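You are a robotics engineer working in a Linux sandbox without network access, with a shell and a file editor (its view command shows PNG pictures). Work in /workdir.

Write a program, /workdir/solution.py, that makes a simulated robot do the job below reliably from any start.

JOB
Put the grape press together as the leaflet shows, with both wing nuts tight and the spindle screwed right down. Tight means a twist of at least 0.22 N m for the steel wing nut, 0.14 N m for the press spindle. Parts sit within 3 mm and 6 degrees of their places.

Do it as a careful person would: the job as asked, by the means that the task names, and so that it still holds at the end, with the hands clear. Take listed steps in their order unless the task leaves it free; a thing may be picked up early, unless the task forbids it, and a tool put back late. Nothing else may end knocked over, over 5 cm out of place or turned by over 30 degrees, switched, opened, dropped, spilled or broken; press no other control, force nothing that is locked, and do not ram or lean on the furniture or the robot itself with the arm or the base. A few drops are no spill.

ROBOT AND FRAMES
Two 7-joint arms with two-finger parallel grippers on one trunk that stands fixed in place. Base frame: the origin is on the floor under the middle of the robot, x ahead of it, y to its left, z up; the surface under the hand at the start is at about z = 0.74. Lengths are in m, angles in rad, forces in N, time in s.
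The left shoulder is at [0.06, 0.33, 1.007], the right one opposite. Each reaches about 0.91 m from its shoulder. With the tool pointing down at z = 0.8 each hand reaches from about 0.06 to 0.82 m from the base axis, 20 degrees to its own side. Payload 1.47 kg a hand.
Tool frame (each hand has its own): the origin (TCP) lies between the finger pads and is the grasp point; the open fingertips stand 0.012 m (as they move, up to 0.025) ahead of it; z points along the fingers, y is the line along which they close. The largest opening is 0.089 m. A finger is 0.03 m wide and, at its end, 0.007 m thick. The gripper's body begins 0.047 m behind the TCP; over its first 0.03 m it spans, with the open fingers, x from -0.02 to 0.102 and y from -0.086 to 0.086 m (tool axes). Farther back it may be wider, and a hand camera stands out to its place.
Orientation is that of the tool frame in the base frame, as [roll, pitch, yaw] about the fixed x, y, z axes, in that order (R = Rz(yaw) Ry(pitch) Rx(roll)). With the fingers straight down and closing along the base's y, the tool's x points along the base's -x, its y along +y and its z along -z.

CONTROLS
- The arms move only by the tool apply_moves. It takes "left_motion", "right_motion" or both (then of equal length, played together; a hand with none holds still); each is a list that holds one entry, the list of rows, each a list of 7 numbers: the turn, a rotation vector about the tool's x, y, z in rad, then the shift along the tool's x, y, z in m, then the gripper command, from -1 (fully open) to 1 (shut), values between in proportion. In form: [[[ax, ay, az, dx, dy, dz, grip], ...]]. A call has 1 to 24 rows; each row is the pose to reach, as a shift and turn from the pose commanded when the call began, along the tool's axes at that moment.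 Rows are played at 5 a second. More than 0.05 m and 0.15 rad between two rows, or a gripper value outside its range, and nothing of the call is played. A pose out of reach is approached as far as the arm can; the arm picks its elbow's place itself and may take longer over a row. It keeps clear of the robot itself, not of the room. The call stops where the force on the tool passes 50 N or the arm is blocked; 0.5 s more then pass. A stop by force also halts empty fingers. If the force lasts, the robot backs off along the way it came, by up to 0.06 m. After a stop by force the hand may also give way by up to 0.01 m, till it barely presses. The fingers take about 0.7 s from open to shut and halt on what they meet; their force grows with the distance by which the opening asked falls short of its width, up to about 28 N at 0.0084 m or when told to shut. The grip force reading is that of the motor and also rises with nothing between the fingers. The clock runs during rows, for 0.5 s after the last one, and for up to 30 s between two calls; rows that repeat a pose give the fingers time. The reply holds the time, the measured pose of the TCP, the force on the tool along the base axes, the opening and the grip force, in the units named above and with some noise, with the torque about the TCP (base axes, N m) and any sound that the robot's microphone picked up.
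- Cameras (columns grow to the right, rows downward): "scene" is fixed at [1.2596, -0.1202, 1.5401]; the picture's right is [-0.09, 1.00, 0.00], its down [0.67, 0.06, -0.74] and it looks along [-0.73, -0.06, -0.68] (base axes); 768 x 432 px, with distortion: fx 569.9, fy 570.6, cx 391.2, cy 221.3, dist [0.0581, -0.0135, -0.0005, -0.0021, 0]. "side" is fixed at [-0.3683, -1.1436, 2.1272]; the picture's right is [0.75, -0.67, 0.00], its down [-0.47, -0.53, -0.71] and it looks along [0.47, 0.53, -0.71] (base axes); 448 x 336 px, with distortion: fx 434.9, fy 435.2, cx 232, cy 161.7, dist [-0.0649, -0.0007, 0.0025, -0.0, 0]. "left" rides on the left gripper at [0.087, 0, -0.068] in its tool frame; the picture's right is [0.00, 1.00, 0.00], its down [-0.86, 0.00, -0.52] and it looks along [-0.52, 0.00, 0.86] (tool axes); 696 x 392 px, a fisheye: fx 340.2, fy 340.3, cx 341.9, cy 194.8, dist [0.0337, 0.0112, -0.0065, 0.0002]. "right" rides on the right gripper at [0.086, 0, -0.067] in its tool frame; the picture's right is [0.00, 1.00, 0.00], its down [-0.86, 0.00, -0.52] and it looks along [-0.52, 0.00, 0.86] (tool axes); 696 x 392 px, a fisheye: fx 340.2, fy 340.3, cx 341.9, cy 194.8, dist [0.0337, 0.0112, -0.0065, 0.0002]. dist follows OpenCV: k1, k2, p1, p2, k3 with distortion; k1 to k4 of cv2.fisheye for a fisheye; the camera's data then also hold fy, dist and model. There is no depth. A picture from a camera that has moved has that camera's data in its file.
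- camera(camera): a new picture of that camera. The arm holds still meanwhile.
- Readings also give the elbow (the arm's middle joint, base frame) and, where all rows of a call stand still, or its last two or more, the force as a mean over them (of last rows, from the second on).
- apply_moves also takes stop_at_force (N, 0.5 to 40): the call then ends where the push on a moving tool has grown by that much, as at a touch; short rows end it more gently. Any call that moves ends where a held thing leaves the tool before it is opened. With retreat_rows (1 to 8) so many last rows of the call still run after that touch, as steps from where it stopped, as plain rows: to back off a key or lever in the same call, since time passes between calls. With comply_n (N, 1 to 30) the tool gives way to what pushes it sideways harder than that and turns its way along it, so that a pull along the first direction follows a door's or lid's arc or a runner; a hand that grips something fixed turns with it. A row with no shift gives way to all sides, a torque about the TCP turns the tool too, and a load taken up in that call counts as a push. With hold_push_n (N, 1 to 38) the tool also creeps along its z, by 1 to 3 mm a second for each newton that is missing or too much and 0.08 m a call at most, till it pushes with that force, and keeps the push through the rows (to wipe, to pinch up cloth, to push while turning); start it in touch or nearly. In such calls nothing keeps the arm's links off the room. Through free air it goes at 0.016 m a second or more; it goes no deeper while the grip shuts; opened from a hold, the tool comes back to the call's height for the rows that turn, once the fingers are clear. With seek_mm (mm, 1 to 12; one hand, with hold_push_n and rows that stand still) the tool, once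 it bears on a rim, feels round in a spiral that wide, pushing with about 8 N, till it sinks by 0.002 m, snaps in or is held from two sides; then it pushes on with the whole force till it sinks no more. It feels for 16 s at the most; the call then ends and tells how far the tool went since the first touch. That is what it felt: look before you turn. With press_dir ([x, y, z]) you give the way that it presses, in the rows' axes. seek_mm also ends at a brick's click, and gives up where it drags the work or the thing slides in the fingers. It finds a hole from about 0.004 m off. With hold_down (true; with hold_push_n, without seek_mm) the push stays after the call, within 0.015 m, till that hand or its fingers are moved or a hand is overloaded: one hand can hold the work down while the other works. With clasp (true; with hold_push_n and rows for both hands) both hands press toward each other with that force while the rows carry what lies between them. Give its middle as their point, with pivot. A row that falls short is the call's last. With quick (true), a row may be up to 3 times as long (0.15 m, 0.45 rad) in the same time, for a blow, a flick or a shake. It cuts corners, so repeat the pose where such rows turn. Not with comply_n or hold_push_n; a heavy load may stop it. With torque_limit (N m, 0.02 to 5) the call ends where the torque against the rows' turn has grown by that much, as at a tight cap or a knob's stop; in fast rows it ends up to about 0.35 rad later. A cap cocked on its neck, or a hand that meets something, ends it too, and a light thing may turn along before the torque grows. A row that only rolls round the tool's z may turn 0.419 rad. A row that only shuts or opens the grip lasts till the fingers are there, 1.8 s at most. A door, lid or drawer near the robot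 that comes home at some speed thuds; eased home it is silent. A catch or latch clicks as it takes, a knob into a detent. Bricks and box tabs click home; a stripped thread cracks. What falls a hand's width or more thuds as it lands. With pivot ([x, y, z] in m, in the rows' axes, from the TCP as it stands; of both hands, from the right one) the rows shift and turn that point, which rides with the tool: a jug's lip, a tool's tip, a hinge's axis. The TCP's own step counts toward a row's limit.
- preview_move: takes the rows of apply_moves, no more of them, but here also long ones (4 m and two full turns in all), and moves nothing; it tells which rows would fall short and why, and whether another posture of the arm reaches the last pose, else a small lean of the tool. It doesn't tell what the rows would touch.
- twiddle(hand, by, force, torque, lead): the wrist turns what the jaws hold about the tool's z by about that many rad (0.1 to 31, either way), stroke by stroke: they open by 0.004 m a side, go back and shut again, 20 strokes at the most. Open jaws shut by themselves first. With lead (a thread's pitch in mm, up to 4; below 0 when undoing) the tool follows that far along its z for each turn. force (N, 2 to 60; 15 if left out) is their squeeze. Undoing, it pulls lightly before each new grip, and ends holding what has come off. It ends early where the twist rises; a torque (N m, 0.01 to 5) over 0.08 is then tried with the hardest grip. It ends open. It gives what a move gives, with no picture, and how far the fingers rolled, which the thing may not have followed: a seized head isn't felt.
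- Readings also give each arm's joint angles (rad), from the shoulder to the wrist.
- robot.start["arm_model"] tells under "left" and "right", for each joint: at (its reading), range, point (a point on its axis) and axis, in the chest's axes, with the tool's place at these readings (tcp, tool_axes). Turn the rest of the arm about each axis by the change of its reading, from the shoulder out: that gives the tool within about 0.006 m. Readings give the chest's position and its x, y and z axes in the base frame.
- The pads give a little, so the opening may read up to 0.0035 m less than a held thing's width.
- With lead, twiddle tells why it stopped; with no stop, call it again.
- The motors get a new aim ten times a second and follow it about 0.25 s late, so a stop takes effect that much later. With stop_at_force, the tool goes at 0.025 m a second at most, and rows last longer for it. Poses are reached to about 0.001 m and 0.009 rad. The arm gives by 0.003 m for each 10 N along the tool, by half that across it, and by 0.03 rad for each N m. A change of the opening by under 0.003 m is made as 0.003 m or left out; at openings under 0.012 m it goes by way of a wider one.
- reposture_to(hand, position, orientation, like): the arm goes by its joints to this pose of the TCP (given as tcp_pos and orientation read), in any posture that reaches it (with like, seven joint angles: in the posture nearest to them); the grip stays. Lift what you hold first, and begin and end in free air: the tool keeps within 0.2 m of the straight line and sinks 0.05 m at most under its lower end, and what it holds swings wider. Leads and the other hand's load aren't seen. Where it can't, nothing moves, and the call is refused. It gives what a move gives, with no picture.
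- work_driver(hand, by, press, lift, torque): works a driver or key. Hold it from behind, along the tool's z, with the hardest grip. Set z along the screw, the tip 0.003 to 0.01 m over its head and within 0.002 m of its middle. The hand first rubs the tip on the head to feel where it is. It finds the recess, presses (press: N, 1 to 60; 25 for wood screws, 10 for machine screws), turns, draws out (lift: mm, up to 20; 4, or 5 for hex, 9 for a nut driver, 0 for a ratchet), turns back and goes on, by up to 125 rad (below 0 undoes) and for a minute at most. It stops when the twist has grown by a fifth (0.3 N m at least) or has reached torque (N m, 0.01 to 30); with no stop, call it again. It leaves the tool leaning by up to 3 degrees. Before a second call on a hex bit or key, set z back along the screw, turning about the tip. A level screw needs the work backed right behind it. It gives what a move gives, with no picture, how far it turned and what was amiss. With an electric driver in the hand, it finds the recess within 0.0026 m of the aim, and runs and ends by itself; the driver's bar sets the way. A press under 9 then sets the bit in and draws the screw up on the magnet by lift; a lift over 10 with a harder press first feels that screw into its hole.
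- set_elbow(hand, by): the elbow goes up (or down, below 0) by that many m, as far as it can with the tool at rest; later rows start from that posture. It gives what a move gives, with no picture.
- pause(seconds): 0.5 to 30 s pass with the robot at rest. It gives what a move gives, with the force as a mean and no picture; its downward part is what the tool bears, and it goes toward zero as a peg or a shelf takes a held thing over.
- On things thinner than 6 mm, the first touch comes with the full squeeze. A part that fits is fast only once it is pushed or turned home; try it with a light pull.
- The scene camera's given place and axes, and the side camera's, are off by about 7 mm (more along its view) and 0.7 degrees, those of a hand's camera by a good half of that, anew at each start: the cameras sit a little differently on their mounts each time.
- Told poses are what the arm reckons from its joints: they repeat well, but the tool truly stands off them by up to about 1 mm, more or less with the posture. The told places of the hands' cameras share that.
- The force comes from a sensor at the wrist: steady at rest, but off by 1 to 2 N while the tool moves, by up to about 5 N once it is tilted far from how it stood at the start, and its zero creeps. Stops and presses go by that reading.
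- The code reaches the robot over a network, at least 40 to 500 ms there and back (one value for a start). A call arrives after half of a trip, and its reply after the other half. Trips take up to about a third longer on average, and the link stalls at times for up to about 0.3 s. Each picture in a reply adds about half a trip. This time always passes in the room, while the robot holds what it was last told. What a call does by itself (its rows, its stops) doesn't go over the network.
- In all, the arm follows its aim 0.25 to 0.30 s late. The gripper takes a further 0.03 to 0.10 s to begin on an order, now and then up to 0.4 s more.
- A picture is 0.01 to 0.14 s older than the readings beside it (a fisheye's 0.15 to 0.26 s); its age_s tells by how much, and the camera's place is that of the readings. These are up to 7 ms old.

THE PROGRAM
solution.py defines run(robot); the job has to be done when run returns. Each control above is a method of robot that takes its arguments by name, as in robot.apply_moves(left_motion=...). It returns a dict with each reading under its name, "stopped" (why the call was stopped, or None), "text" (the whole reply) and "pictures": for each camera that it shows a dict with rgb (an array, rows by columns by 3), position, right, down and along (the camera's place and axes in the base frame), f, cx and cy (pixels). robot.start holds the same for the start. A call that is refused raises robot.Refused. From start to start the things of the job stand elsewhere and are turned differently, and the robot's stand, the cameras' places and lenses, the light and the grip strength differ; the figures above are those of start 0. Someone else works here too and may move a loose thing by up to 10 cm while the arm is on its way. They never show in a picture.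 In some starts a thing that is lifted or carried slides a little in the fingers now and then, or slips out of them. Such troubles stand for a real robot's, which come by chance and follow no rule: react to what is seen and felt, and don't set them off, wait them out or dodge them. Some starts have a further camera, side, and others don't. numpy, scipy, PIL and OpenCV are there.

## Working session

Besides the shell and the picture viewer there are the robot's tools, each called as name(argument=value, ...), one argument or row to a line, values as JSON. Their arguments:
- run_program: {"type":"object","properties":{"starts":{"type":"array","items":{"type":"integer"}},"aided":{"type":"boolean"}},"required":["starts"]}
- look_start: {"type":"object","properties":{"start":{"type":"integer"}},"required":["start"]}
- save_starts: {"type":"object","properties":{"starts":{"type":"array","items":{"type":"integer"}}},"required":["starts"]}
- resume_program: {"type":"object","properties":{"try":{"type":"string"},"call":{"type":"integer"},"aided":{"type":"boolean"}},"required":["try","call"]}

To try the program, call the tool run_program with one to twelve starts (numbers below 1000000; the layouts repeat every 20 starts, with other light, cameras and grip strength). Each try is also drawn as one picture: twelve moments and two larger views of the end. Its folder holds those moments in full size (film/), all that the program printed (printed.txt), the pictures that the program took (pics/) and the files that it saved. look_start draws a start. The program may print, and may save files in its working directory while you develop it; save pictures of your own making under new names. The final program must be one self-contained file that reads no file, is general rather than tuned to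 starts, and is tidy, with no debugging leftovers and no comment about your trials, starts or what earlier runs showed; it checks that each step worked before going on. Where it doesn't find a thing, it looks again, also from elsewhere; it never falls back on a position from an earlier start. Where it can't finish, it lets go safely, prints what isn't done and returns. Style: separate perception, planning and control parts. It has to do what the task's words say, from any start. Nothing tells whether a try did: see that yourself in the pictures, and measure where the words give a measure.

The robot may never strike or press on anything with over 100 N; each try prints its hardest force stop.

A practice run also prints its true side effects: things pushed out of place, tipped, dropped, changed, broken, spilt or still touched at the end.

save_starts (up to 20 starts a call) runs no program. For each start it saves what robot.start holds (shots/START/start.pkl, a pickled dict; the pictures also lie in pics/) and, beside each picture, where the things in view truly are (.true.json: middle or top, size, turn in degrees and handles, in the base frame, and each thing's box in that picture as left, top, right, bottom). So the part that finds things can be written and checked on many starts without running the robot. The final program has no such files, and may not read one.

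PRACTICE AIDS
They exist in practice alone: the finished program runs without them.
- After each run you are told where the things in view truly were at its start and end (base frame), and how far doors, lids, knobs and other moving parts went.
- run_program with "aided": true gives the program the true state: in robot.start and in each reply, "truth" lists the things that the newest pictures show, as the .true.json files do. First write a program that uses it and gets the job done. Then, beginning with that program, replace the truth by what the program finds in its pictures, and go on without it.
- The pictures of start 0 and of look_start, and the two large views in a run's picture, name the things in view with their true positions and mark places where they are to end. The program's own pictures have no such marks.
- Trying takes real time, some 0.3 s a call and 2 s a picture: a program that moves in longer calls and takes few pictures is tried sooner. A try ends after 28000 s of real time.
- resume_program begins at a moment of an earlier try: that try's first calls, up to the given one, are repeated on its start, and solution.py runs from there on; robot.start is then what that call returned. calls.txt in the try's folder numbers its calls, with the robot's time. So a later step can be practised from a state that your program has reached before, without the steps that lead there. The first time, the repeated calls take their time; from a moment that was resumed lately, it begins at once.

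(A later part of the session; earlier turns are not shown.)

```bash
cd /workdir && cat src/p3a_views.py src/p3b_search.py src/p3c_scene.py
```

```text
# ======================================================================================================================
# Perception: pictures, and the fitting of models to their edges
# ======================================================================================================================

class Mount:
    """How a hand camera truly sits, against its told place: a shift and a turn in the camera's axes."""

    def __init__(self):
        self.error = np.zeros(6)
        self.doubt = np.array([0.005, 0.005, 0.008, 0.008, 0.008, 0.008])


def told_place(picture):
    left, _, right = np.linalg.svd(np.array([picture["right"], picture["down"], picture["along"]], float).T)
    return pose(picture["position"], left @ right)


class View:
    """A hand camera's picture, with the tool's pose and the solids of the hand that stand in its way."""

    def __init__(self, picture, mount, tool, screens):
        self.mount, self.tool, self.screens = mount, tool, screens
        self.rgb = np.asarray(picture["rgb"], np.uint8)
        self.told = told_place(picture)
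        self.focal = np.array([picture["f"], picture["fy"]], float)
        self.middle = np.array([picture["cx"], picture["cy"]], float)
        self.lens = np.r_[1.0, picture["dist"]][::-1]
        self.size = np.array(self.rgb.shape[1::-1])
        self.tone = cv2.GaussianBlur(np.log(self.rgb.astype(np.float32) + 12), (0, 0), 0.6)

    @property
    def frame(self):
        return self.told @ pose(self.mount.error[:3], turned(self.mount.error[3:]))

    @property
    def eye(self):
        return self.frame[:3, 3]

    def project(self, points):
        local = carry(inverse(self.frame), points)
        radius = np.hypot(local[..., 0], local[..., 1]) + 1e-12
        angle = np.minimum(np.arctan2(radius, local[..., 2]), 1.4)
        return local[..., :2] * (angle * np.polyval(self.lens, angle ** 2) / radius)[..., None] * self.focal + self.middle

    def rays(self, pixels):
        flat = (np.asarray(pixels, float) - self.middle) / self.focal
        radius = angle = np.linalg.norm(flat, axis=-1, keepdims=True) + 1e-12
        for _ in range(8):
            angle = radius / np.polyval(self.lens, angle ** 2)
        return np.concatenate([flat * np.sin(angle) / radius, np.cos(angle)], -1) @ self.frame[:3, :3].T

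    def inside(self, pixels, margin=4):
        return (np.all((pixels > margin) & (pixels < self.size - 1 - margin), -1)
                & (np.linalg.norm(pixels - self.middle, axis=-1) < 375))

    @staticmethod
    def read(image, pixels):
        pixels = np.asarray(pixels, np.float32)
        return cv2.remap(image, pixels[..., 0], pixels[..., 1], cv2.INTER_LINEAR, borderMode=cv2.BORDER_REPLICATE)

    def find_edges(self, pixels, normals, reach):
        """Along each normal, the offset in pixels of the likeliest edge within reach, and its contrast."""
        steps = np.arange(-reach - 1.5, reach + 1.6, 0.5)
        tangents = normals[:, ::-1] * (1, -1)
        line = pixels[:, None] + steps[None, :, None] * normals[:, None]
        profile = sum(self.read(self.tone, line + side * tangents[:, None]) for side in (-1.2, 0, 1.2)) / 3
        change = profile[:, 4:] - profile[:, :-4]
        bright = change.mean(-1)
        contrast = np.sqrt(bright ** 2 + 3 * np.sum((change - bright[..., None]) ** 2, -1))
        steps, before, here, after = steps[3:-3], contrast[:, :-2], contrast[:, 1:-1], contrast[:, 2:]
        merit = np.where((here > before) & (here >= after), here / (here + 0.15), 0) * np.exp(-(steps / reach) ** 2)
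        best = np.arange(len(pixels)), merit.argmax(1)
        fraction = (before[best] - after[best]) / np.minimum(before[best] - 2 * here[best] + after[best], -1e-6) / 2
        return steps[best[1]] + 0.5 * np.clip(fraction, -0.5, 0.5), np.where(merit[best] > 0, here[best], 0)


class Body:
    """A model and its pose. doubt tells how far it may shift along, and turn about, its own axes.

    The pose of a body that is in_hand is given in the tool's frame.
    """

    def __init__(self, solids, frame, doubt, in_hand=False, screens=(), step=0.002):
        self.solids, self.frame, self.in_hand, self.screens, self.step = solids, frame, in_hand, screens, step
        self.doubt = np.maximum(np.array(doubt, float), 1e-7)
        self.support, self.count = 0.0, 0

    def outline(self, view):
        """The edge points, in the body's frame, that the view should show, and their directions."""
        frame = self.seen_frame(view)
        screens = placed(list(self.screens) + view.screens, inverse(frame))
        points, along, _ = visible_edges(self.solids, carry(inverse(frame), view.eye), self.step, screens)
        keep = view.inside(view.project(carry(frame, points)))
        return points[keep], along[keep]

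    def seen_frame(self, view):
        return view.tool @ self.frame if self.in_hand else self.frame


def edge_terms(body, view, outline, reach):
    """For a body's outline in a view: the misses in pixels, their weights, and their slopes by body and by mount."""
    frame, camera = body.seen_frame(view), view.frame
    points = carry(frame, outline[0])
    pixels = view.project(points)
    slopes = np.stack([view.project(points + 1e-5 * axis) - pixels for axis in (X, Y, Z)], -1) / 1e-5
    normals = unit(np.einsum("nij,nj->ni", slopes, outline[1] @ frame[:3, :3].T))[:, ::-1] * (1, -1)
    misses, contrast = view.find_edges(pixels, normals, reach)
    weights = np.clip((contrast - 0.02) / 0.1, 0, 1) * np.maximum(1 - (misses / (reach + 0.5)) ** 2, 0) ** 2
    pull = np.einsum("ni,nij->nj", normals, slopes)
    by_body, by_mount = (np.c_[pull @ f[:3, :3], np.cross(points - f[:3, 3], pull) @ f[:3, :3]] for f in (frame, camera))
    return misses, weights, by_body, -by_mount


def fit(sightings, reaches=(4, 3, 2, 1.5, 1), mounts=()):
    """Moves the bodies, and the mounts that are given, till the models' edges lie on those in the pictures.

    sightings is a list of (body, view). Afterwards each body's support is the share of its outline that was found.
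    """
    bodies = list(dict.fromkeys(body for body, _ in sightings))
    slots = {entry: 6 * index + np.arange(6) for index, entry in enumerate([*bodies, *mounts])}
    stiffness = np.concatenate([entry.doubt for entry in slots]) ** -2.0
    moved = np.concatenate([np.zeros(6 * len(bodies))] + [mount.error for mount in mounts])
    outlines = []
    for stage, reach in enumerate(reaches):
        if stage % 2 == 0:
            outlines = [(body, view, body.outline(view)) for body, view in sightings]
            outlines = [entry for entry in outlines if len(entry[2][0])]
        for _ in range(3):
            matrix, vector = np.diag(stiffness), -stiffness * moved
            for body in bodies:
                body.support, body.count = 0.0, 0
            for body, view, outline in outlines:
                misses, weights, slopes, by_mount = edge_terms(body, view, outline, reach)
                body.support += float(np.sum(weights > 0.15))
                body.count += len(weights)
                where = slots[body]
                if view.mount in slots:
                    slopes, where = np.c_[slopes, by_mount], np.r_[where, slots[view.mount]]
                matrix[np.ix_(where, where)] += slopes.T @ (slopes * weights[:, None])
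                vector[where] += slopes.T @ (weights * misses)
            step = np.linalg.solve(matrix, vector)
            moved += step
            for body in bodies:
                body.frame = body.frame @ pose(step[slots[body]][:3], turned(step[slots[body]][3:]))
            for mount in mounts:
                mount.error = moved[slots[mount]]
    for body in bodies:
        body.support /= max(body.count, 1)


# ======================================================================================================================
# Perception: searching the pictures for a thing
# ======================================================================================================================

BINS = 8                    # edges are sorted by their direction
UNKNOWN = 0.3               # what a point counts for that a picture cannot tell about


def disc(radius):
    return cv2.getStructuringElement(cv2.MORPH_ELLIPSE, (2 * radius + 1,) * 2)


def direction_bins(view, points, along):
    pixels = view.project(np.stack([points, points + 1e-4 * along]))
    way = pixels[1] - pixels[0]
    return pixels[0], np.round(np.arctan2(way[:, 1], way[:, 0]) * BINS / math.pi).astype(int) % BINS


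def thin_edges(tone):
    """For each pixel, the strength of the edge that runs through it, and that edge's direction."""
    bright = tone.mean(-1, keepdims=True)
    layers = np.concatenate([bright, 1.7 * (tone - bright)], -1)
    dx, dy = (cv2.Sobel(layers, cv2.CV_32F, *order, scale=0.25) for order in ((1, 0), (0, 1)))
    xx, yy, xy = (np.sum(a * b, -1) for a, b in ((dx, dx), (dy, dy), (dx, dy)))
    contrast, across = np.sqrt((xx + yy + np.hypot(xx - yy, 2 * xy)) / 2), np.arctan2(2 * xy, xx - yy) / 2
    grid = np.moveaxis(np.indices(contrast.shape)[::-1], 0, -1)
    step = np.stack([np.cos(across), np.sin(across)], -1)
    ridge = (contrast >= View.read(contrast, grid + step)) & (contrast >= View.read(contrast, grid - step))
    noise = 2 * np.percentile(contrast, 30)
    return ridge * np.clip((contrast - noise) / (contrast + 0.06), 0, 1), across + math.pi / 2


class Clues:
    """What a view shows beyond the known things: edges by direction, hues, and how far it sees freely."""

    def __init__(self, view, things=()):
        self.view, self.spreads = view, {}
        self.depth = np.full(view.size[::-1], 9.0, np.float32)
        self.cover(np.concatenate([solid.skin(0.003) for solid in view.screens]), 0.003)
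        self.depth[~view.inside(np.moveaxis(np.indices(self.depth.shape)[::-1], 0, -1))] = 0
        strength, direction = thin_edges(view.tone)
        self.edges = np.array([100 * strength * np.maximum(np.cos(2 * (direction - index * math.pi / BINS)), 0)
                               for index in range(BINS)], np.uint8)
        red, green, blue = np.moveaxis(cv2.GaussianBlur(view.tone, (0, 0), 1), -1, 0)
        ruddy = np.clip((red - 1.5 * green + 0.5 * blue - 0.2) / 0.2, 0, 1)
        tinted = np.clip((red - blue - 0.3) / 0.25, 0, 1)
        self.hues = (100 * np.array([1 - tinted, tinted * (1 - ruddy), tinted * ruddy])).astype(np.uint8)
        self.explain(things)

    def explain(self, things):
        """Takes note of what the things hide, and of the edges that are theirs."""
        view = self.view
        things = [thing for thing in things if view.inside(view.project(carry(thing.frame, few(thing.kind.skin, 40)))).any()]
        for thing in things:
            self.cover(carry(thing.frame, thing.kind.skin), thing.kind.step)
        explained = np.zeros_like(self.edges)
        for thing in things:
            points, along, _ = visible_edges(placed(thing.kind.solids, thing.frame), view.eye, 0.002)
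            pixels, bins = direction_bins(view, points, along)
            seen = self.sees(points, pixels, 0.012)
            explained[(bins[seen], *pixels[seen].round().astype(int).T[::-1])] = 1
        for index in range(BINS) if things else ():
            known = cv2.dilate(explained[[index - 1, index, (index + 1) % BINS]].max(0), disc(2)) > 0
            self.edges[index][known] = np.minimum(self.edges[index][known], int(100 * UNKNOWN))
            self.spreads = {}

    def cover(self, points, step):
        """Enters a surface, given by points so far apart, into the depth map."""
        pixels, depth = self.view.project(points), np.linalg.norm(points - self.view.eye, axis=1)
        inside = self.view.inside(pixels, 0)
        if inside.any():
            layer = np.full_like(self.depth, 9.0)
            np.minimum.at(layer, tuple(pixels[inside].round().astype(int).T[::-1]), depth[inside])
            radius = math.ceil(0.6 * step * self.view.focal[0] / np.median(depth[inside]))
            self.depth = np.minimum(self.depth, cv2.erode(layer, np.ones((2 * radius + 1,) * 2, np.uint8)))

    def indices(self, pixels):
        pixels = np.clip(pixels.round().astype(np.int32), 0, self.view.size - 1)
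        return pixels[..., 1] * self.view.size[0] + pixels[..., 0]

    def sees(self, points, pixels, slack=0.006):
        return np.linalg.norm(points - self.view.eye, axis=-1) < self.depth.ravel()[self.indices(pixels)] + slack

    def layers(self, radius):
        """For each pixel, in percent: the edges spread by so many pixels, the hues, and that it is seen."""
        if radius not in self.spreads:
            edges = [cv2.blur(cv2.dilate(layer, disc(radius)), (radius // 2 * 2 + 1,) * 2) for layer in self.edges]
            self.spreads[radius] = np.stack([*edges, *self.hues, np.full_like(edges[0], 100)], -1).reshape(-1, BINS + 4)
        return self.spreads[radius]

    def sample(self, points, radius):
        pixels = self.view.project(points)
        values = self.layers(radius)[self.indices(pixels)]
        values[~self.sees(points, pixels)] = [100 * UNKNOWN] * (BINS + 3) + [0]
        return values

    def rate(self, kind, frame):
        """How much of the thing shows, and how well the edges and the hues there bear the pose out."""
        points, along, _ = visible_edges(placed(kind.solids, frame), self.view.eye, 0.5 * kind.step)
        pixels, bins = direction_bins(self.view, points, along)
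        seen = self.sees(points, pixels)
        if seen.sum() <= 0.3 * len(seen):
            return 0.0, 0.0, 0.0
        distance = np.linalg.norm(points.mean(0) - self.view.eye)
        edges = self.layers(2 if distance < 0.2 else 1)[self.indices(pixels[seen]), bins[seen]]
        core = carry(frame, kind.core)
        pixels = self.view.project(core)
        hues = self.hues[kind.hue].ravel()[self.indices(pixels[self.sees(core, pixels)])]
        return seen.mean() / distance ** 2, edges.mean() / 100, hues.sum() / max(100 * len(hues), 1)

    def worth(self, points):
        """How well the view shows these points."""
        return float(np.mean(self.sees(points, self.view.project(points)) / np.linalg.norm(points - self.view.eye, axis=1) ** 2))


def best_clues(clues, points, count):
    ranked = sorted(((entry.worth(points), index) for index, entry in enumerate(clues)), reverse=True)[:count]
    return [clues[index] for worth, index in ranked if worth > 0.25 * ranked[0][0]]


def resting(kind, rotation):
    """The pose, so turned, in which the thing's middle is over the origin and its lowest point on the table."""
    middle = rotation @ kind.middle
    return pose((-middle[0], -middle[1], TABLE - (kind.skin @ rotation[2]).min()), rotation)


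def match(kind, clues, centre, half, cell, rotations, rises=(0.0, 0.0)):
    """For each rotation, the best pose within half of centre and between the rises over the table, with its score."""
    frames = [shift(*centre[:2], rises[0]) @ resting(kind, rotation) for rotation in rotations]
    span = np.concatenate([carry(frame, kind.bounds[CORNERS, np.arange(3)]) for frame in frames])
    steps = np.array([round(half / cell)] * 2 + [0])
    window = 2 * steps + 1 + (0, 0, round((rises[1] - rises[0]) / cell))
    low = span.min(0) - cell
    shape = np.ceil((span.max(0) - low) / cell).astype(int) + 1 + window
    grid = (low + cell * (np.moveaxis(np.indices(shape[::-1])[::-1], 0, -1) - steps)).astype(np.float32)
    volumes = []
    for entry in clues:
        radius = max(1, round(0.75 * cell * entry.view.focal[0] / np.linalg.norm(span.mean(0) - entry.view.eye)))
        volume = np.ascontiguousarray(np.moveaxis(entry.sample(grid, radius), -1, 0))
        volumes.append(np.lib.stride_tricks.sliding_window_view(volume, tuple(window[::-1]), (1, 2, 3)))

    def mean(volume, channels, points):
        cells = np.round((points - low) / cell).astype(int)
        return volume[(channels, *cells.T[::-1])].sum(0, np.uint16) / np.float32(100 * len(points))

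    found = []
    for frame in frames:
        score, seen, back, core = 0, 0, inverse(frame), carry(frame, kind.core)
        for entry, volume in zip(clues, volumes):
            points, along = kind.sketch(carry(back, entry.view.eye))
            points = carry(frame, points)
            score = score + 0.7 * mean(volume, direction_bins(entry.view, points, along @ frame[:3, :3].T)[1], points)
            score = score + 0.3 * mean(volume, BINS + kind.hue, core) - UNKNOWN
            seen = seen + mean(volume, BINS + 3, core[::3])
        score = UNKNOWN + score / (seen + 0.6)
        best = np.unravel_index(score.argmax(), score.shape)
        found.append((float(score[best]), pose(cell * (best[::-1] - steps)) @ frame))
    return found


# ======================================================================================================================
# Perception: what is where
# ======================================================================================================================

class Thing:
    """A thing of some kind, and its pose. A fitted one is in the press."""

    def __init__(self, kind, frame):
        self.kind, self.frame = kind, frame
        self.fitted = False

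    @property
    def middle(self):
        return carry(self.frame, self.kind.middle)


class Scene:
    """The things on the table, as far as they are known."""

    def __init__(self, things=()):
        self.things = list(things)
        self.ground = np.zeros((0, 2), np.float32)

    def without(self, *things):
        return Scene(thing for thing in self.things if thing not in things)

    def of(self, kind):
        return [thing for thing in self.things if thing.kind is kind]

    def loose(self, kind):
        return [thing for thing in self.of(kind) if not thing.fitted]

    @property
    def base(self):
        return self.of(BASE)[0]

    def riders(self, carrier):
        """What goes along when a thing is moved: the base's fitted parts, or the staves in a rack's slots."""
        if carrier.kind is RACK:
            slots = np.array([carry(carrier.frame @ slot, STAVE.middle) for slot in SLOTS])
            return [stave for stave in self.loose(STAVE) if np.linalg.norm(slots - stave.middle, axis=1).min() < 0.008]
        return [thing for thing in self.things if thing.fitted and carrier.kind is BASE]

    def move(self, carrier, frame):
        for rider in self.riders(carrier):
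            rider.frame = frame @ inverse(carrier.frame) @ rider.frame
        carrier.frame = frame

    def note_ground(self):
        """The table reaches at least as far as the things that stand on it."""
        points = np.concatenate([carry(thing.frame, thing.kind.skin[::20]) for thing in self.things])
        self.ground = cv2.convexHull(points[points[:, 2] < TABLE + 0.02, :2].astype(np.float32))

    def on_ground(self, point, margin):
        return cv2.pointPolygonTest(self.ground, (float(point[0]), float(point[1])), True) > margin

    def clashes(self, kind, frame, without=None):
        """Whether a thing in this pose would stand inside a known one."""
        for thing in self.things:
            if thing is not without and np.linalg.norm(thing.middle - carry(frame, kind.middle)) < thing.kind.radius + kind.radius:
                offset = inverse(frame) @ thing.frame
                for outer, inner, offset in ((kind, thing.kind, offset), (thing.kind, kind, inverse(offset))):
                    points = carry(offset, few(inner.skin, 300))
                    if any(solid.distance(points).min() < -0.0055 for solid in outer.solids):
                        return True
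        return False

    def screens(self, hidden, eyes):
        """The solids of the other things that may hide a thing from one of the eyes."""
        solids = []
        for thing in self.things:
            for eye in eyes if thing is not hidden else ():
                sight = hidden.middle - eye
                share = np.clip((thing.middle - eye) @ sight / (sight @ sight), 0, 1)
                if np.linalg.norm(thing.middle - eye - share * sight) < thing.kind.radius + hidden.kind.radius:
                    solids += placed(thing.kind.solids, thing.frame)
                    break
        return solids

    def refine(self, things, views, doubt, reaches=(4, 3, 2, 1.5, 1), mounts=()):
        """For each thing: its pose as the views show it, and the share of its outline that they bear out.

        doubt tells how far it may be off, along and about level and upright axes.
        """
        levels = [pose(thing.middle) for thing in things]
        bodies = [Body(placed(thing.kind.solids, inverse(level) @ thing.frame), level, doubt, screens=self.screens(thing, [view.eye for view in views]))
                  for thing, level in zip(things, levels)]
        fit(list(itertools.product(bodies, views)), reaches, mounts)
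        return [(body.frame @ inverse(level) @ thing.frame, body.support) for thing, level, body in zip(things, levels, bodies)]
```

```bash
cd /workdir && cat src/p3d_finder.py src/p4a_kinematics.py
```

```text
RESTING = (0.005, 0.005, 0, 0, 0, 0.1)          # how a pose may be off: shifts and turns about level and upright axes
TUMBLED = (0.005, 0.005, 0.005, 0.15, 0.15, 0.15)
SURE, LIKELY = 0.5, 0.34                        # ratings of a pose
WORKPLACE = np.array([(0.24, -0.74), (0.9, 0.6)])


def ranked(rated):
    return sorted(rated, key=lambda entry: -entry[0])


def best(rated):
    """The first in rank of some (rating, pose)."""
    return max(rated, key=lambda entry: entry[0], default=(0.0, np.eye(4)))


def around(point, reach):
    return point[:2] + np.array([[-reach], [reach]])


def level_grid(area, step, height):
    """Points that part an area, given by two corners, into squares no wider than step; and half a square's width."""
    counts = np.ceil((area[1] - area[0]) / step - 1e-6).astype(int)
    widths = (area[1] - area[0]) / counts
    return np.array([(*(area[0] + widths * (np.array(index) + 0.5)), height) for index in np.ndindex(*counts)]), widths.max() / 2


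class Finder:
    """Searches some views for things that are not yet in the scene."""

    def __init__(self, scene, views):
        self.scene = scene
        self.clues = [Clues(view, scene.things) for view in views]

    def enter(self, things):
        self.scene.things += things
        for entry in self.clues:
            entry.explain(things)

    def propose(self, kind, area, cell, rotations, count, rises=(0.0, 0.0)):
        """The likeliest poses in an area, at different places."""
        found, kept = [], []
        centres, half = level_grid(area, 42 * cell, TABLE)
        for centre in centres:
            clues = best_clues(self.clues, level_grid(around(centre, half), half / 2, TABLE + 0.02 + np.mean(rises))[0], 6)
            found += match(kind, clues, centre, half, cell, rotations, rises) if clues else []
        for _, frame in ranked(found)[:300]:
            if len(kept) < count and all(np.abs(carry(frame, kind.bounds) - carry(other, kind.bounds)).max() > 5 * cell for other in kept):
                kept += [] if self.scene.clashes(kind, frame) else [frame]
        return kept

    def rate(self, kind, frame):
        """How well the views bear a pose out: about 0.5 or more for a true one that they show."""
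        rates = np.array([entry.rate(kind, frame) for entry in best_clues(self.clues, carry(frame, kind.core), 6)] + [(0, 0, 0)])
        if not rates[:, 0].any():
            return 0.0
        edges, hue = np.average(rates[:, 1:], 0, rates[:, 0])
        return float(edges * min(1.0, 0.4 + hue))

    def settle(self, kind, frame, clues, doubt):
        frame = self.scene.refine([Thing(kind, frame)], [entry.view for entry in clues], doubt, (4, 3, 2, 1.5))[0][0]
        return 0.0 if self.scene.clashes(kind, frame) else self.rate(kind, frame), frame

    def polish(self, kind, frame, cell, doubt):
        """The best pose close to a rough one, and its rating."""
        clues, middle = best_clues(self.clues, carry(frame, kind.core), 6), carry(frame, kind.middle)
        if not clues:
            return 0.0, frame
        step, rise = min(cell / kind.radius, 0.15), middle[2] - carry(resting(kind, frame[:3, :3]), kind.middle)[2]
        turns = itertools.product(*[(-step, 0, step) if spread else (0,) for spread in doubt[3:]])
        rises = (max(rise - 2 * cell, 0), rise + 2 * cell) if doubt[2] else (rise, rise)
        frame = best(match(kind, clues, middle, 4 * cell, cell / 2, [turned(np.array(by)) @ frame[:3, :3] for by in turns], rises))[1]
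        return self.settle(kind, frame, clues, doubt)

    def at_rest(self, kind, area, count=4, rotations=None):
        """Rated poses on the table, the best first."""
        cell = min(0.0025 + 0.02 * kind.radius, 0.006)
        frames = self.propose(kind, area, cell, rotations or kind.resting_turns(min(1.6 * cell / kind.radius, 0.3)), count)
        return ranked(self.polish(kind, frame, cell, RESTING) for frame in frames)

    def tumbled(self, kind, area, height, count=4):
        """Rated poses of any sort, up to a height over the table, the best first."""
        cell = 0.003 + 0.03 * kind.radius
        frames = self.propose(kind, area, cell, kind.all_turns(2.5 * cell), count, (0, height))
        return ranked(self.polish(kind, frame, cell, TUMBLED) for frame in frames)

    def on_axis(self, kind, frame, low, high, any_turn):
        """The rated pose of an upright thing that stands between low and high over frame, perhaps turned about its axis."""
        clues, height = best_clues(self.clues, carry(frame, kind.core), 6), frame[2, 3] - TABLE
        if not clues:
            return 0.0, frame
        rotations = kind.resting_turns(0.08, [UPRIGHT]) if any_turn else [turned(Z * yaw_of(frame))]
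        frame = best(match(kind, clues, frame[:3, 3], 0, 0.0012, rotations, (height + low, height + high)))[1]
        return self.settle(kind, frame, clues, (0.0005, 0.0005, 0.002, 0.005, 0.005, 0.05))

    def anywhere(self, kind, area, enough=SURE):
        """The best rated pose in an area: at rest on the table, or else leaning on something close to such a pose."""
        rated = self.at_rest(kind, area)
        if kind.grips and (kind.shanks or best(rated)[0] < enough):
            rated += [entry for _, frame in rated[:2] for entry in self.tumbled(kind, around(carry(frame, kind.middle), 0.035), 0.03, 3)]
        return best(rated)


# ======================================================================================================================
# Perception: the whole table, the cameras' mounts, and things that have moved
# ======================================================================================================================

INVENTORY = (FULL_RACK, FULL_RACK, HOOP, PLATE, YOKE, STAND, LEAFLET, COLLAR, COLLAR, SPINDLE, NUT, NUT)


def align_mounts(clues, frame):
    """Sets the mounts so that all views agree on the base. Gives its pose."""
    marks, seen = few(BASE.skin, 12), []
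    for entry in clues:
        points = carry(frame, BASE.core)
        if entry.sees(points, entry.view.project(points)).mean() > 0.7:
            turns = [turned(Z * yaw) @ frame[:3, :3] for yaw in (-0.04, 0, 0.04)]
            own = best(match(BASE, [entry], carry(frame, BASE.middle), 0.02, 0.002, turns, (-0.016, 0.016)))[1]
            seen.append((entry.view, entry.view.project(carry(own, marks))))
    mounts = list(dict.fromkeys(view.mount for view, _ in seen))

    def adopt(values):
        for mount, error in zip(mounts, values[3:].reshape(-1, 6)):
            mount.error = error * mount.doubt
        return shift(*values[:2] / 100) @ frame @ turn(Z, values[2] / 10)

    def misses(values):
        points = carry(adopt(values), marks)
        return np.concatenate([(view.project(points) - pixels).ravel() / 3 for view, pixels in seen] + [values[3:]])

    return adopt(least_squares(misses, np.zeros(3 + 6 * len(mounts)), loss="soft_l1").x) if seen else frame


def calibrate(scene, views):
    """Fits the mounts and the large parts to the views, all at once."""
    things = [thing for thing in scene.things if thing.kind in (BASE, HOOP, PLATE, YOKE)]
    mounts = list(dict.fromkeys(view.mount for view in views))
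    for thing, (frame, _) in zip(things, scene.refine(things, views, RESTING, (4, 3, 2, 1.5, 1, 1), mounts)):
        thing.frame = frame


def find_base(scene, views):
    """Finds the base in views whose mounts are not yet known, and the mounts by it. Tells whether it did."""
    finder = Finder(scene, views)
    for frame in finder.propose(BASE, WORKPLACE, 0.006, BASE.resting_turns(0.08), 3):
        frame = align_mounts(finder.clues, frame)
        spout = level_grid(around(-0.108 * X, 0.008), 0.004, 0.03)[0]
        frame = max((frame, frame @ turn(Z, math.pi)),
                    key=lambda side: sum(entry.sample(carry(side, spout), 1)[:, BINS + RED].mean() for entry in finder.clues))
        trial = Scene([Thing(BASE, frame)])
        calibrate(trial, views)
        if finder.rate(BASE, trial.base.frame) > LIKELY:
            scene.things += trial.things
            return True
    return False


def take_stock(scene, views, kinds):
    """Adds things of these kinds to the scene. Gives the kinds that the views do not show."""
    finder, missing = Finder(scene, views), []
    for kind in kinds:
        if kind is LEAFLET:
            behind = scene.base.frame[:2, 3] + np.array([(0.2, -0.3), (0.45, 0.3)])
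            rating, frame = best(finder.at_rest(kind, behind, 6, [turned(Z * yaw) for yaw in np.arange(-0.7, 0.7, 0.035)]))
        else:
            rating, frame = finder.anywhere(kind, WORKPLACE, LIKELY)
        note("  stock", kind.name, "%.2f" % rating, frame[:3, 3], "%.2f" % yaw_of(frame), frame[2, :3])
        if rating < (0.6 if kind is LEAFLET else 1) * LIKELY:
            missing.append(kind)
        elif kind is FULL_RACK:
            finder.enter([Thing(RACK, frame)] + [Thing(STAVE, frame @ slot) for slot in SLOTS])
        else:
            finder.enter([Thing(kind, frame)])
    scene.note_ground()
    return missing


def follow_carriers(scene, views, point):
    """Finds the base and the racks near a point anew, each as one piece with what it carries."""
    for carrier in scene.of(BASE) + scene.of(RACK):
        if np.linalg.norm((carrier.middle - point)[:2]) < carrier.kind.radius + 0.02:
            parts = [carrier, *scene.riders(carrier)]
            whole = Kind("whole", [solid for part in parts for solid in placed(part.kind.solids, inverse(carrier.frame) @ part.frame)],
                         carrier.kind.hue)
            finder = Finder(scene.without(*parts), views)
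            rating, frame = finder.polish(whole, carrier.frame, 0.003, RESTING)
            if rating < LIKELY:
                turns = [turned(Z * yaw) @ carrier.frame[:3, :3] for yaw in np.arange(-0.8, 0.81, 0.05)]
                rating, frame = best([(rating, frame)] + finder.at_rest(whole, around(carrier.middle, 0.11), 3, turns))
            note("  carrier", carrier.kind.name, "%.2f" % rating, 1000 * (frame - carrier.frame)[:3, 3])
            if rating > 0.75 * LIKELY:
                scene.move(carrier, frame)


def find_near(scene, views, thing):
    """The best rated pose of a thing that was last at its pose in the scene, and may have been moved or dropped."""
    kind, finder = thing.kind, Finder(scene.without(thing), views)
    height = float(carry(thing.frame, kind.skin)[:, 2].min()) - TABLE
    rated = finder.at_rest(kind, around(thing.middle, 0.125))
    if best(rated)[0] < SURE or kind.shanks:
        rated += [finder.polish(kind, thing.frame, 0.003, TUMBLED)]
        rated += finder.tumbled(kind, around(thing.middle, 0.09), min(max(height, 0.04), 0.16), 6)
    return best(rated)


def find_in_hand(view, kind, held):
    """A held thing's pose in the tool's frame. It may have slid or swung between the pads since it was at held."""
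    down, pads = unit(-view.tool[2, :3] * (1, 0, 1)), shift(z=0.018)
    rated = []
    for slide, swing in itertools.product((0, 0.003, 0.006), (0, -0.05, 0.05, -0.12, 0.12, -0.2, 0.2)):
        start = pose(down * slide) @ pads @ turn(Y, swing)
        body = Body(placed(kind.solids, inverse(pads) @ held), start, (0.0003, 0.00002, 0.0005, 0.001, 0.008, 0.01), in_hand=True, step=0.001)
        fit([(body, view)], (5, 3, 2, 1.5))
        rated.append((body.support - 0.05 * bool(slide or swing), body.frame @ inverse(pads) @ held))
        if rated[0][0] > 0.9:
            break
    return best(rated)


# ======================================================================================================================
# Planning: what the arms reach
# ======================================================================================================================

def facing(position, heading, lean=0.0):
    """A tool pose with the fingers down and the camera looking along heading; lean swings the fingers that way."""
    return pose(position, turned(Z * heading) @ turned(-Y * lean) @ np.diag([-1.0, 1.0, -1.0]))


def heading_of(tool):
    return math.atan2(-tool[0, 1], tool[1, 1])


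class Kinematics:
    """An arm's joints, from the model that the robot gives."""

    def __init__(self, model, chest):
        self.at = np.array(model["at"], float)
        self.range = np.array(model["range"], float)
        self.points = carry(chest, model["point"])
        self.axes = unit(np.array(model["axis"], float) @ chest[:3, :3].T)
        self.tool = chest @ pose(model["tcp"], np.array(model["tool_axes"], float).T)
        self.shoulder = self.points[0]
        self.sense = float(np.sign(self.axes[0, 2]))
        self.length = float(np.sum(np.linalg.norm(np.diff(self.points[[1, 3, 5]], axis=0), axis=1)))
        wrist = carry(inverse(self.tool), self.points[5])
        self.hand_length, self.wrist_offset = -wrist[2], math.hypot(wrist[0], wrist[1])

    def slack(self, tool):
        """How far the arm is from being stretched out at this pose."""
        shoulder = carry(inverse(tool), self.shoulder)
        return self.length - math.hypot(math.hypot(shoulder[0], shoulder[1]) - self.wrist_offset, shoulder[2] + self.hand_length)

    def forward(self, joints):
        """The tool's pose, and each joint's point and axis."""
        frame, points, axes = np.eye(4), np.zeros((7, 3)), np.zeros((7, 3))
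        for index, rotation in enumerate(Rotation.from_rotvec(self.axes * (joints - self.at)[:, None]).as_matrix()):
            point = self.points[index]
            points[index], axes[index] = carry(frame, point), frame[:3, :3] @ self.axes[index]
            frame = frame @ pose(point - rotation @ point, rotation)
        return frame @ self.tool, points, axes

    def solve(self, tool):
        """Joint angles that reach the pose with the elbow up, or None."""
        out = tool[:3, 3] - 0.25 * tool[:3, 2] - self.shoulder
        joints = np.array([self.sense * math.atan2(out[1], out[0]), 0.1, 0, 1.7, 0, 1.4, 0])
        start = self.forward(joints)[0]
        joints[6] = self.sense * wrap(heading_of(start) - heading_of(tool))
        free = [0, 1, 3, 4, 5, 6]
        for _ in range(25):
            frame, points, axes = self.forward(joints)
            miss = np.r_[tool[:3, 3] - frame[:3, 3], 0.3 * rotation_vector(tool[:3, :3] @ frame[:3, :3].T)]
            if np.linalg.norm(miss) < 3e-4:
                joints[6] = wrap(joints[6])
                return joints
            slopes = np.c_[np.cross(axes, frame[:3, 3] - points), 0.3 * axes][free].T
            step = slopes.T @ np.linalg.solve(slopes @ slopes.T + 1e-4 * np.eye(6), miss)
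            joints[free] += step * min(1.0, 0.6 / np.abs(step).max())
        return None

    def drawn_in(self, tool, bend=0.0):
        """The pose, drawn toward the shoulder as far as the arm needs."""
        way = turned(Z * bend) @ unit((self.shoulder - tool[:3, 3]) * (1, 1, 0))
        for _ in range(12):
            lack = 0.008 - self.slack(tool)
            if lack < 0.001:
                break
            tool = pose(way * lack) @ tool
        return tool

    def bearing(self, point):
        return math.atan2(point[1] - self.shoulder[1], point[0] - self.shoulder[0])

    def swing(self, start, goal):
        """Poses from start to goal, in half rows, turning whichever way round the wrist allows."""
        states = []
        for frame in (start, goal):
            tilt = unit(np.cross(-Z, frame[:3, 2])) * math.acos(np.clip(-frame[2, 2], -1, 1))
            bearing = self.bearing(frame[:3, 3] - self.hand_length * frame[:3, 2])
            heading = bearing + math.pi + wrap(heading_of(turned(-tilt) @ frame[:3, :3]) - bearing - math.pi)
            states.append(np.r_[frame[:3, 3], tilt, heading])
        change = states[1] - states[0]
        rows = max(1, math.ceil(max(np.linalg.norm(change[:3]) / 0.04, np.linalg.norm(change[3:]) / 0.135)))
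        return [pose(state[:3], turned(state[3:6])) @ facing((0, 0, 0), state[6]) for state in np.linspace(*states, 2 * rows + 1)]
```

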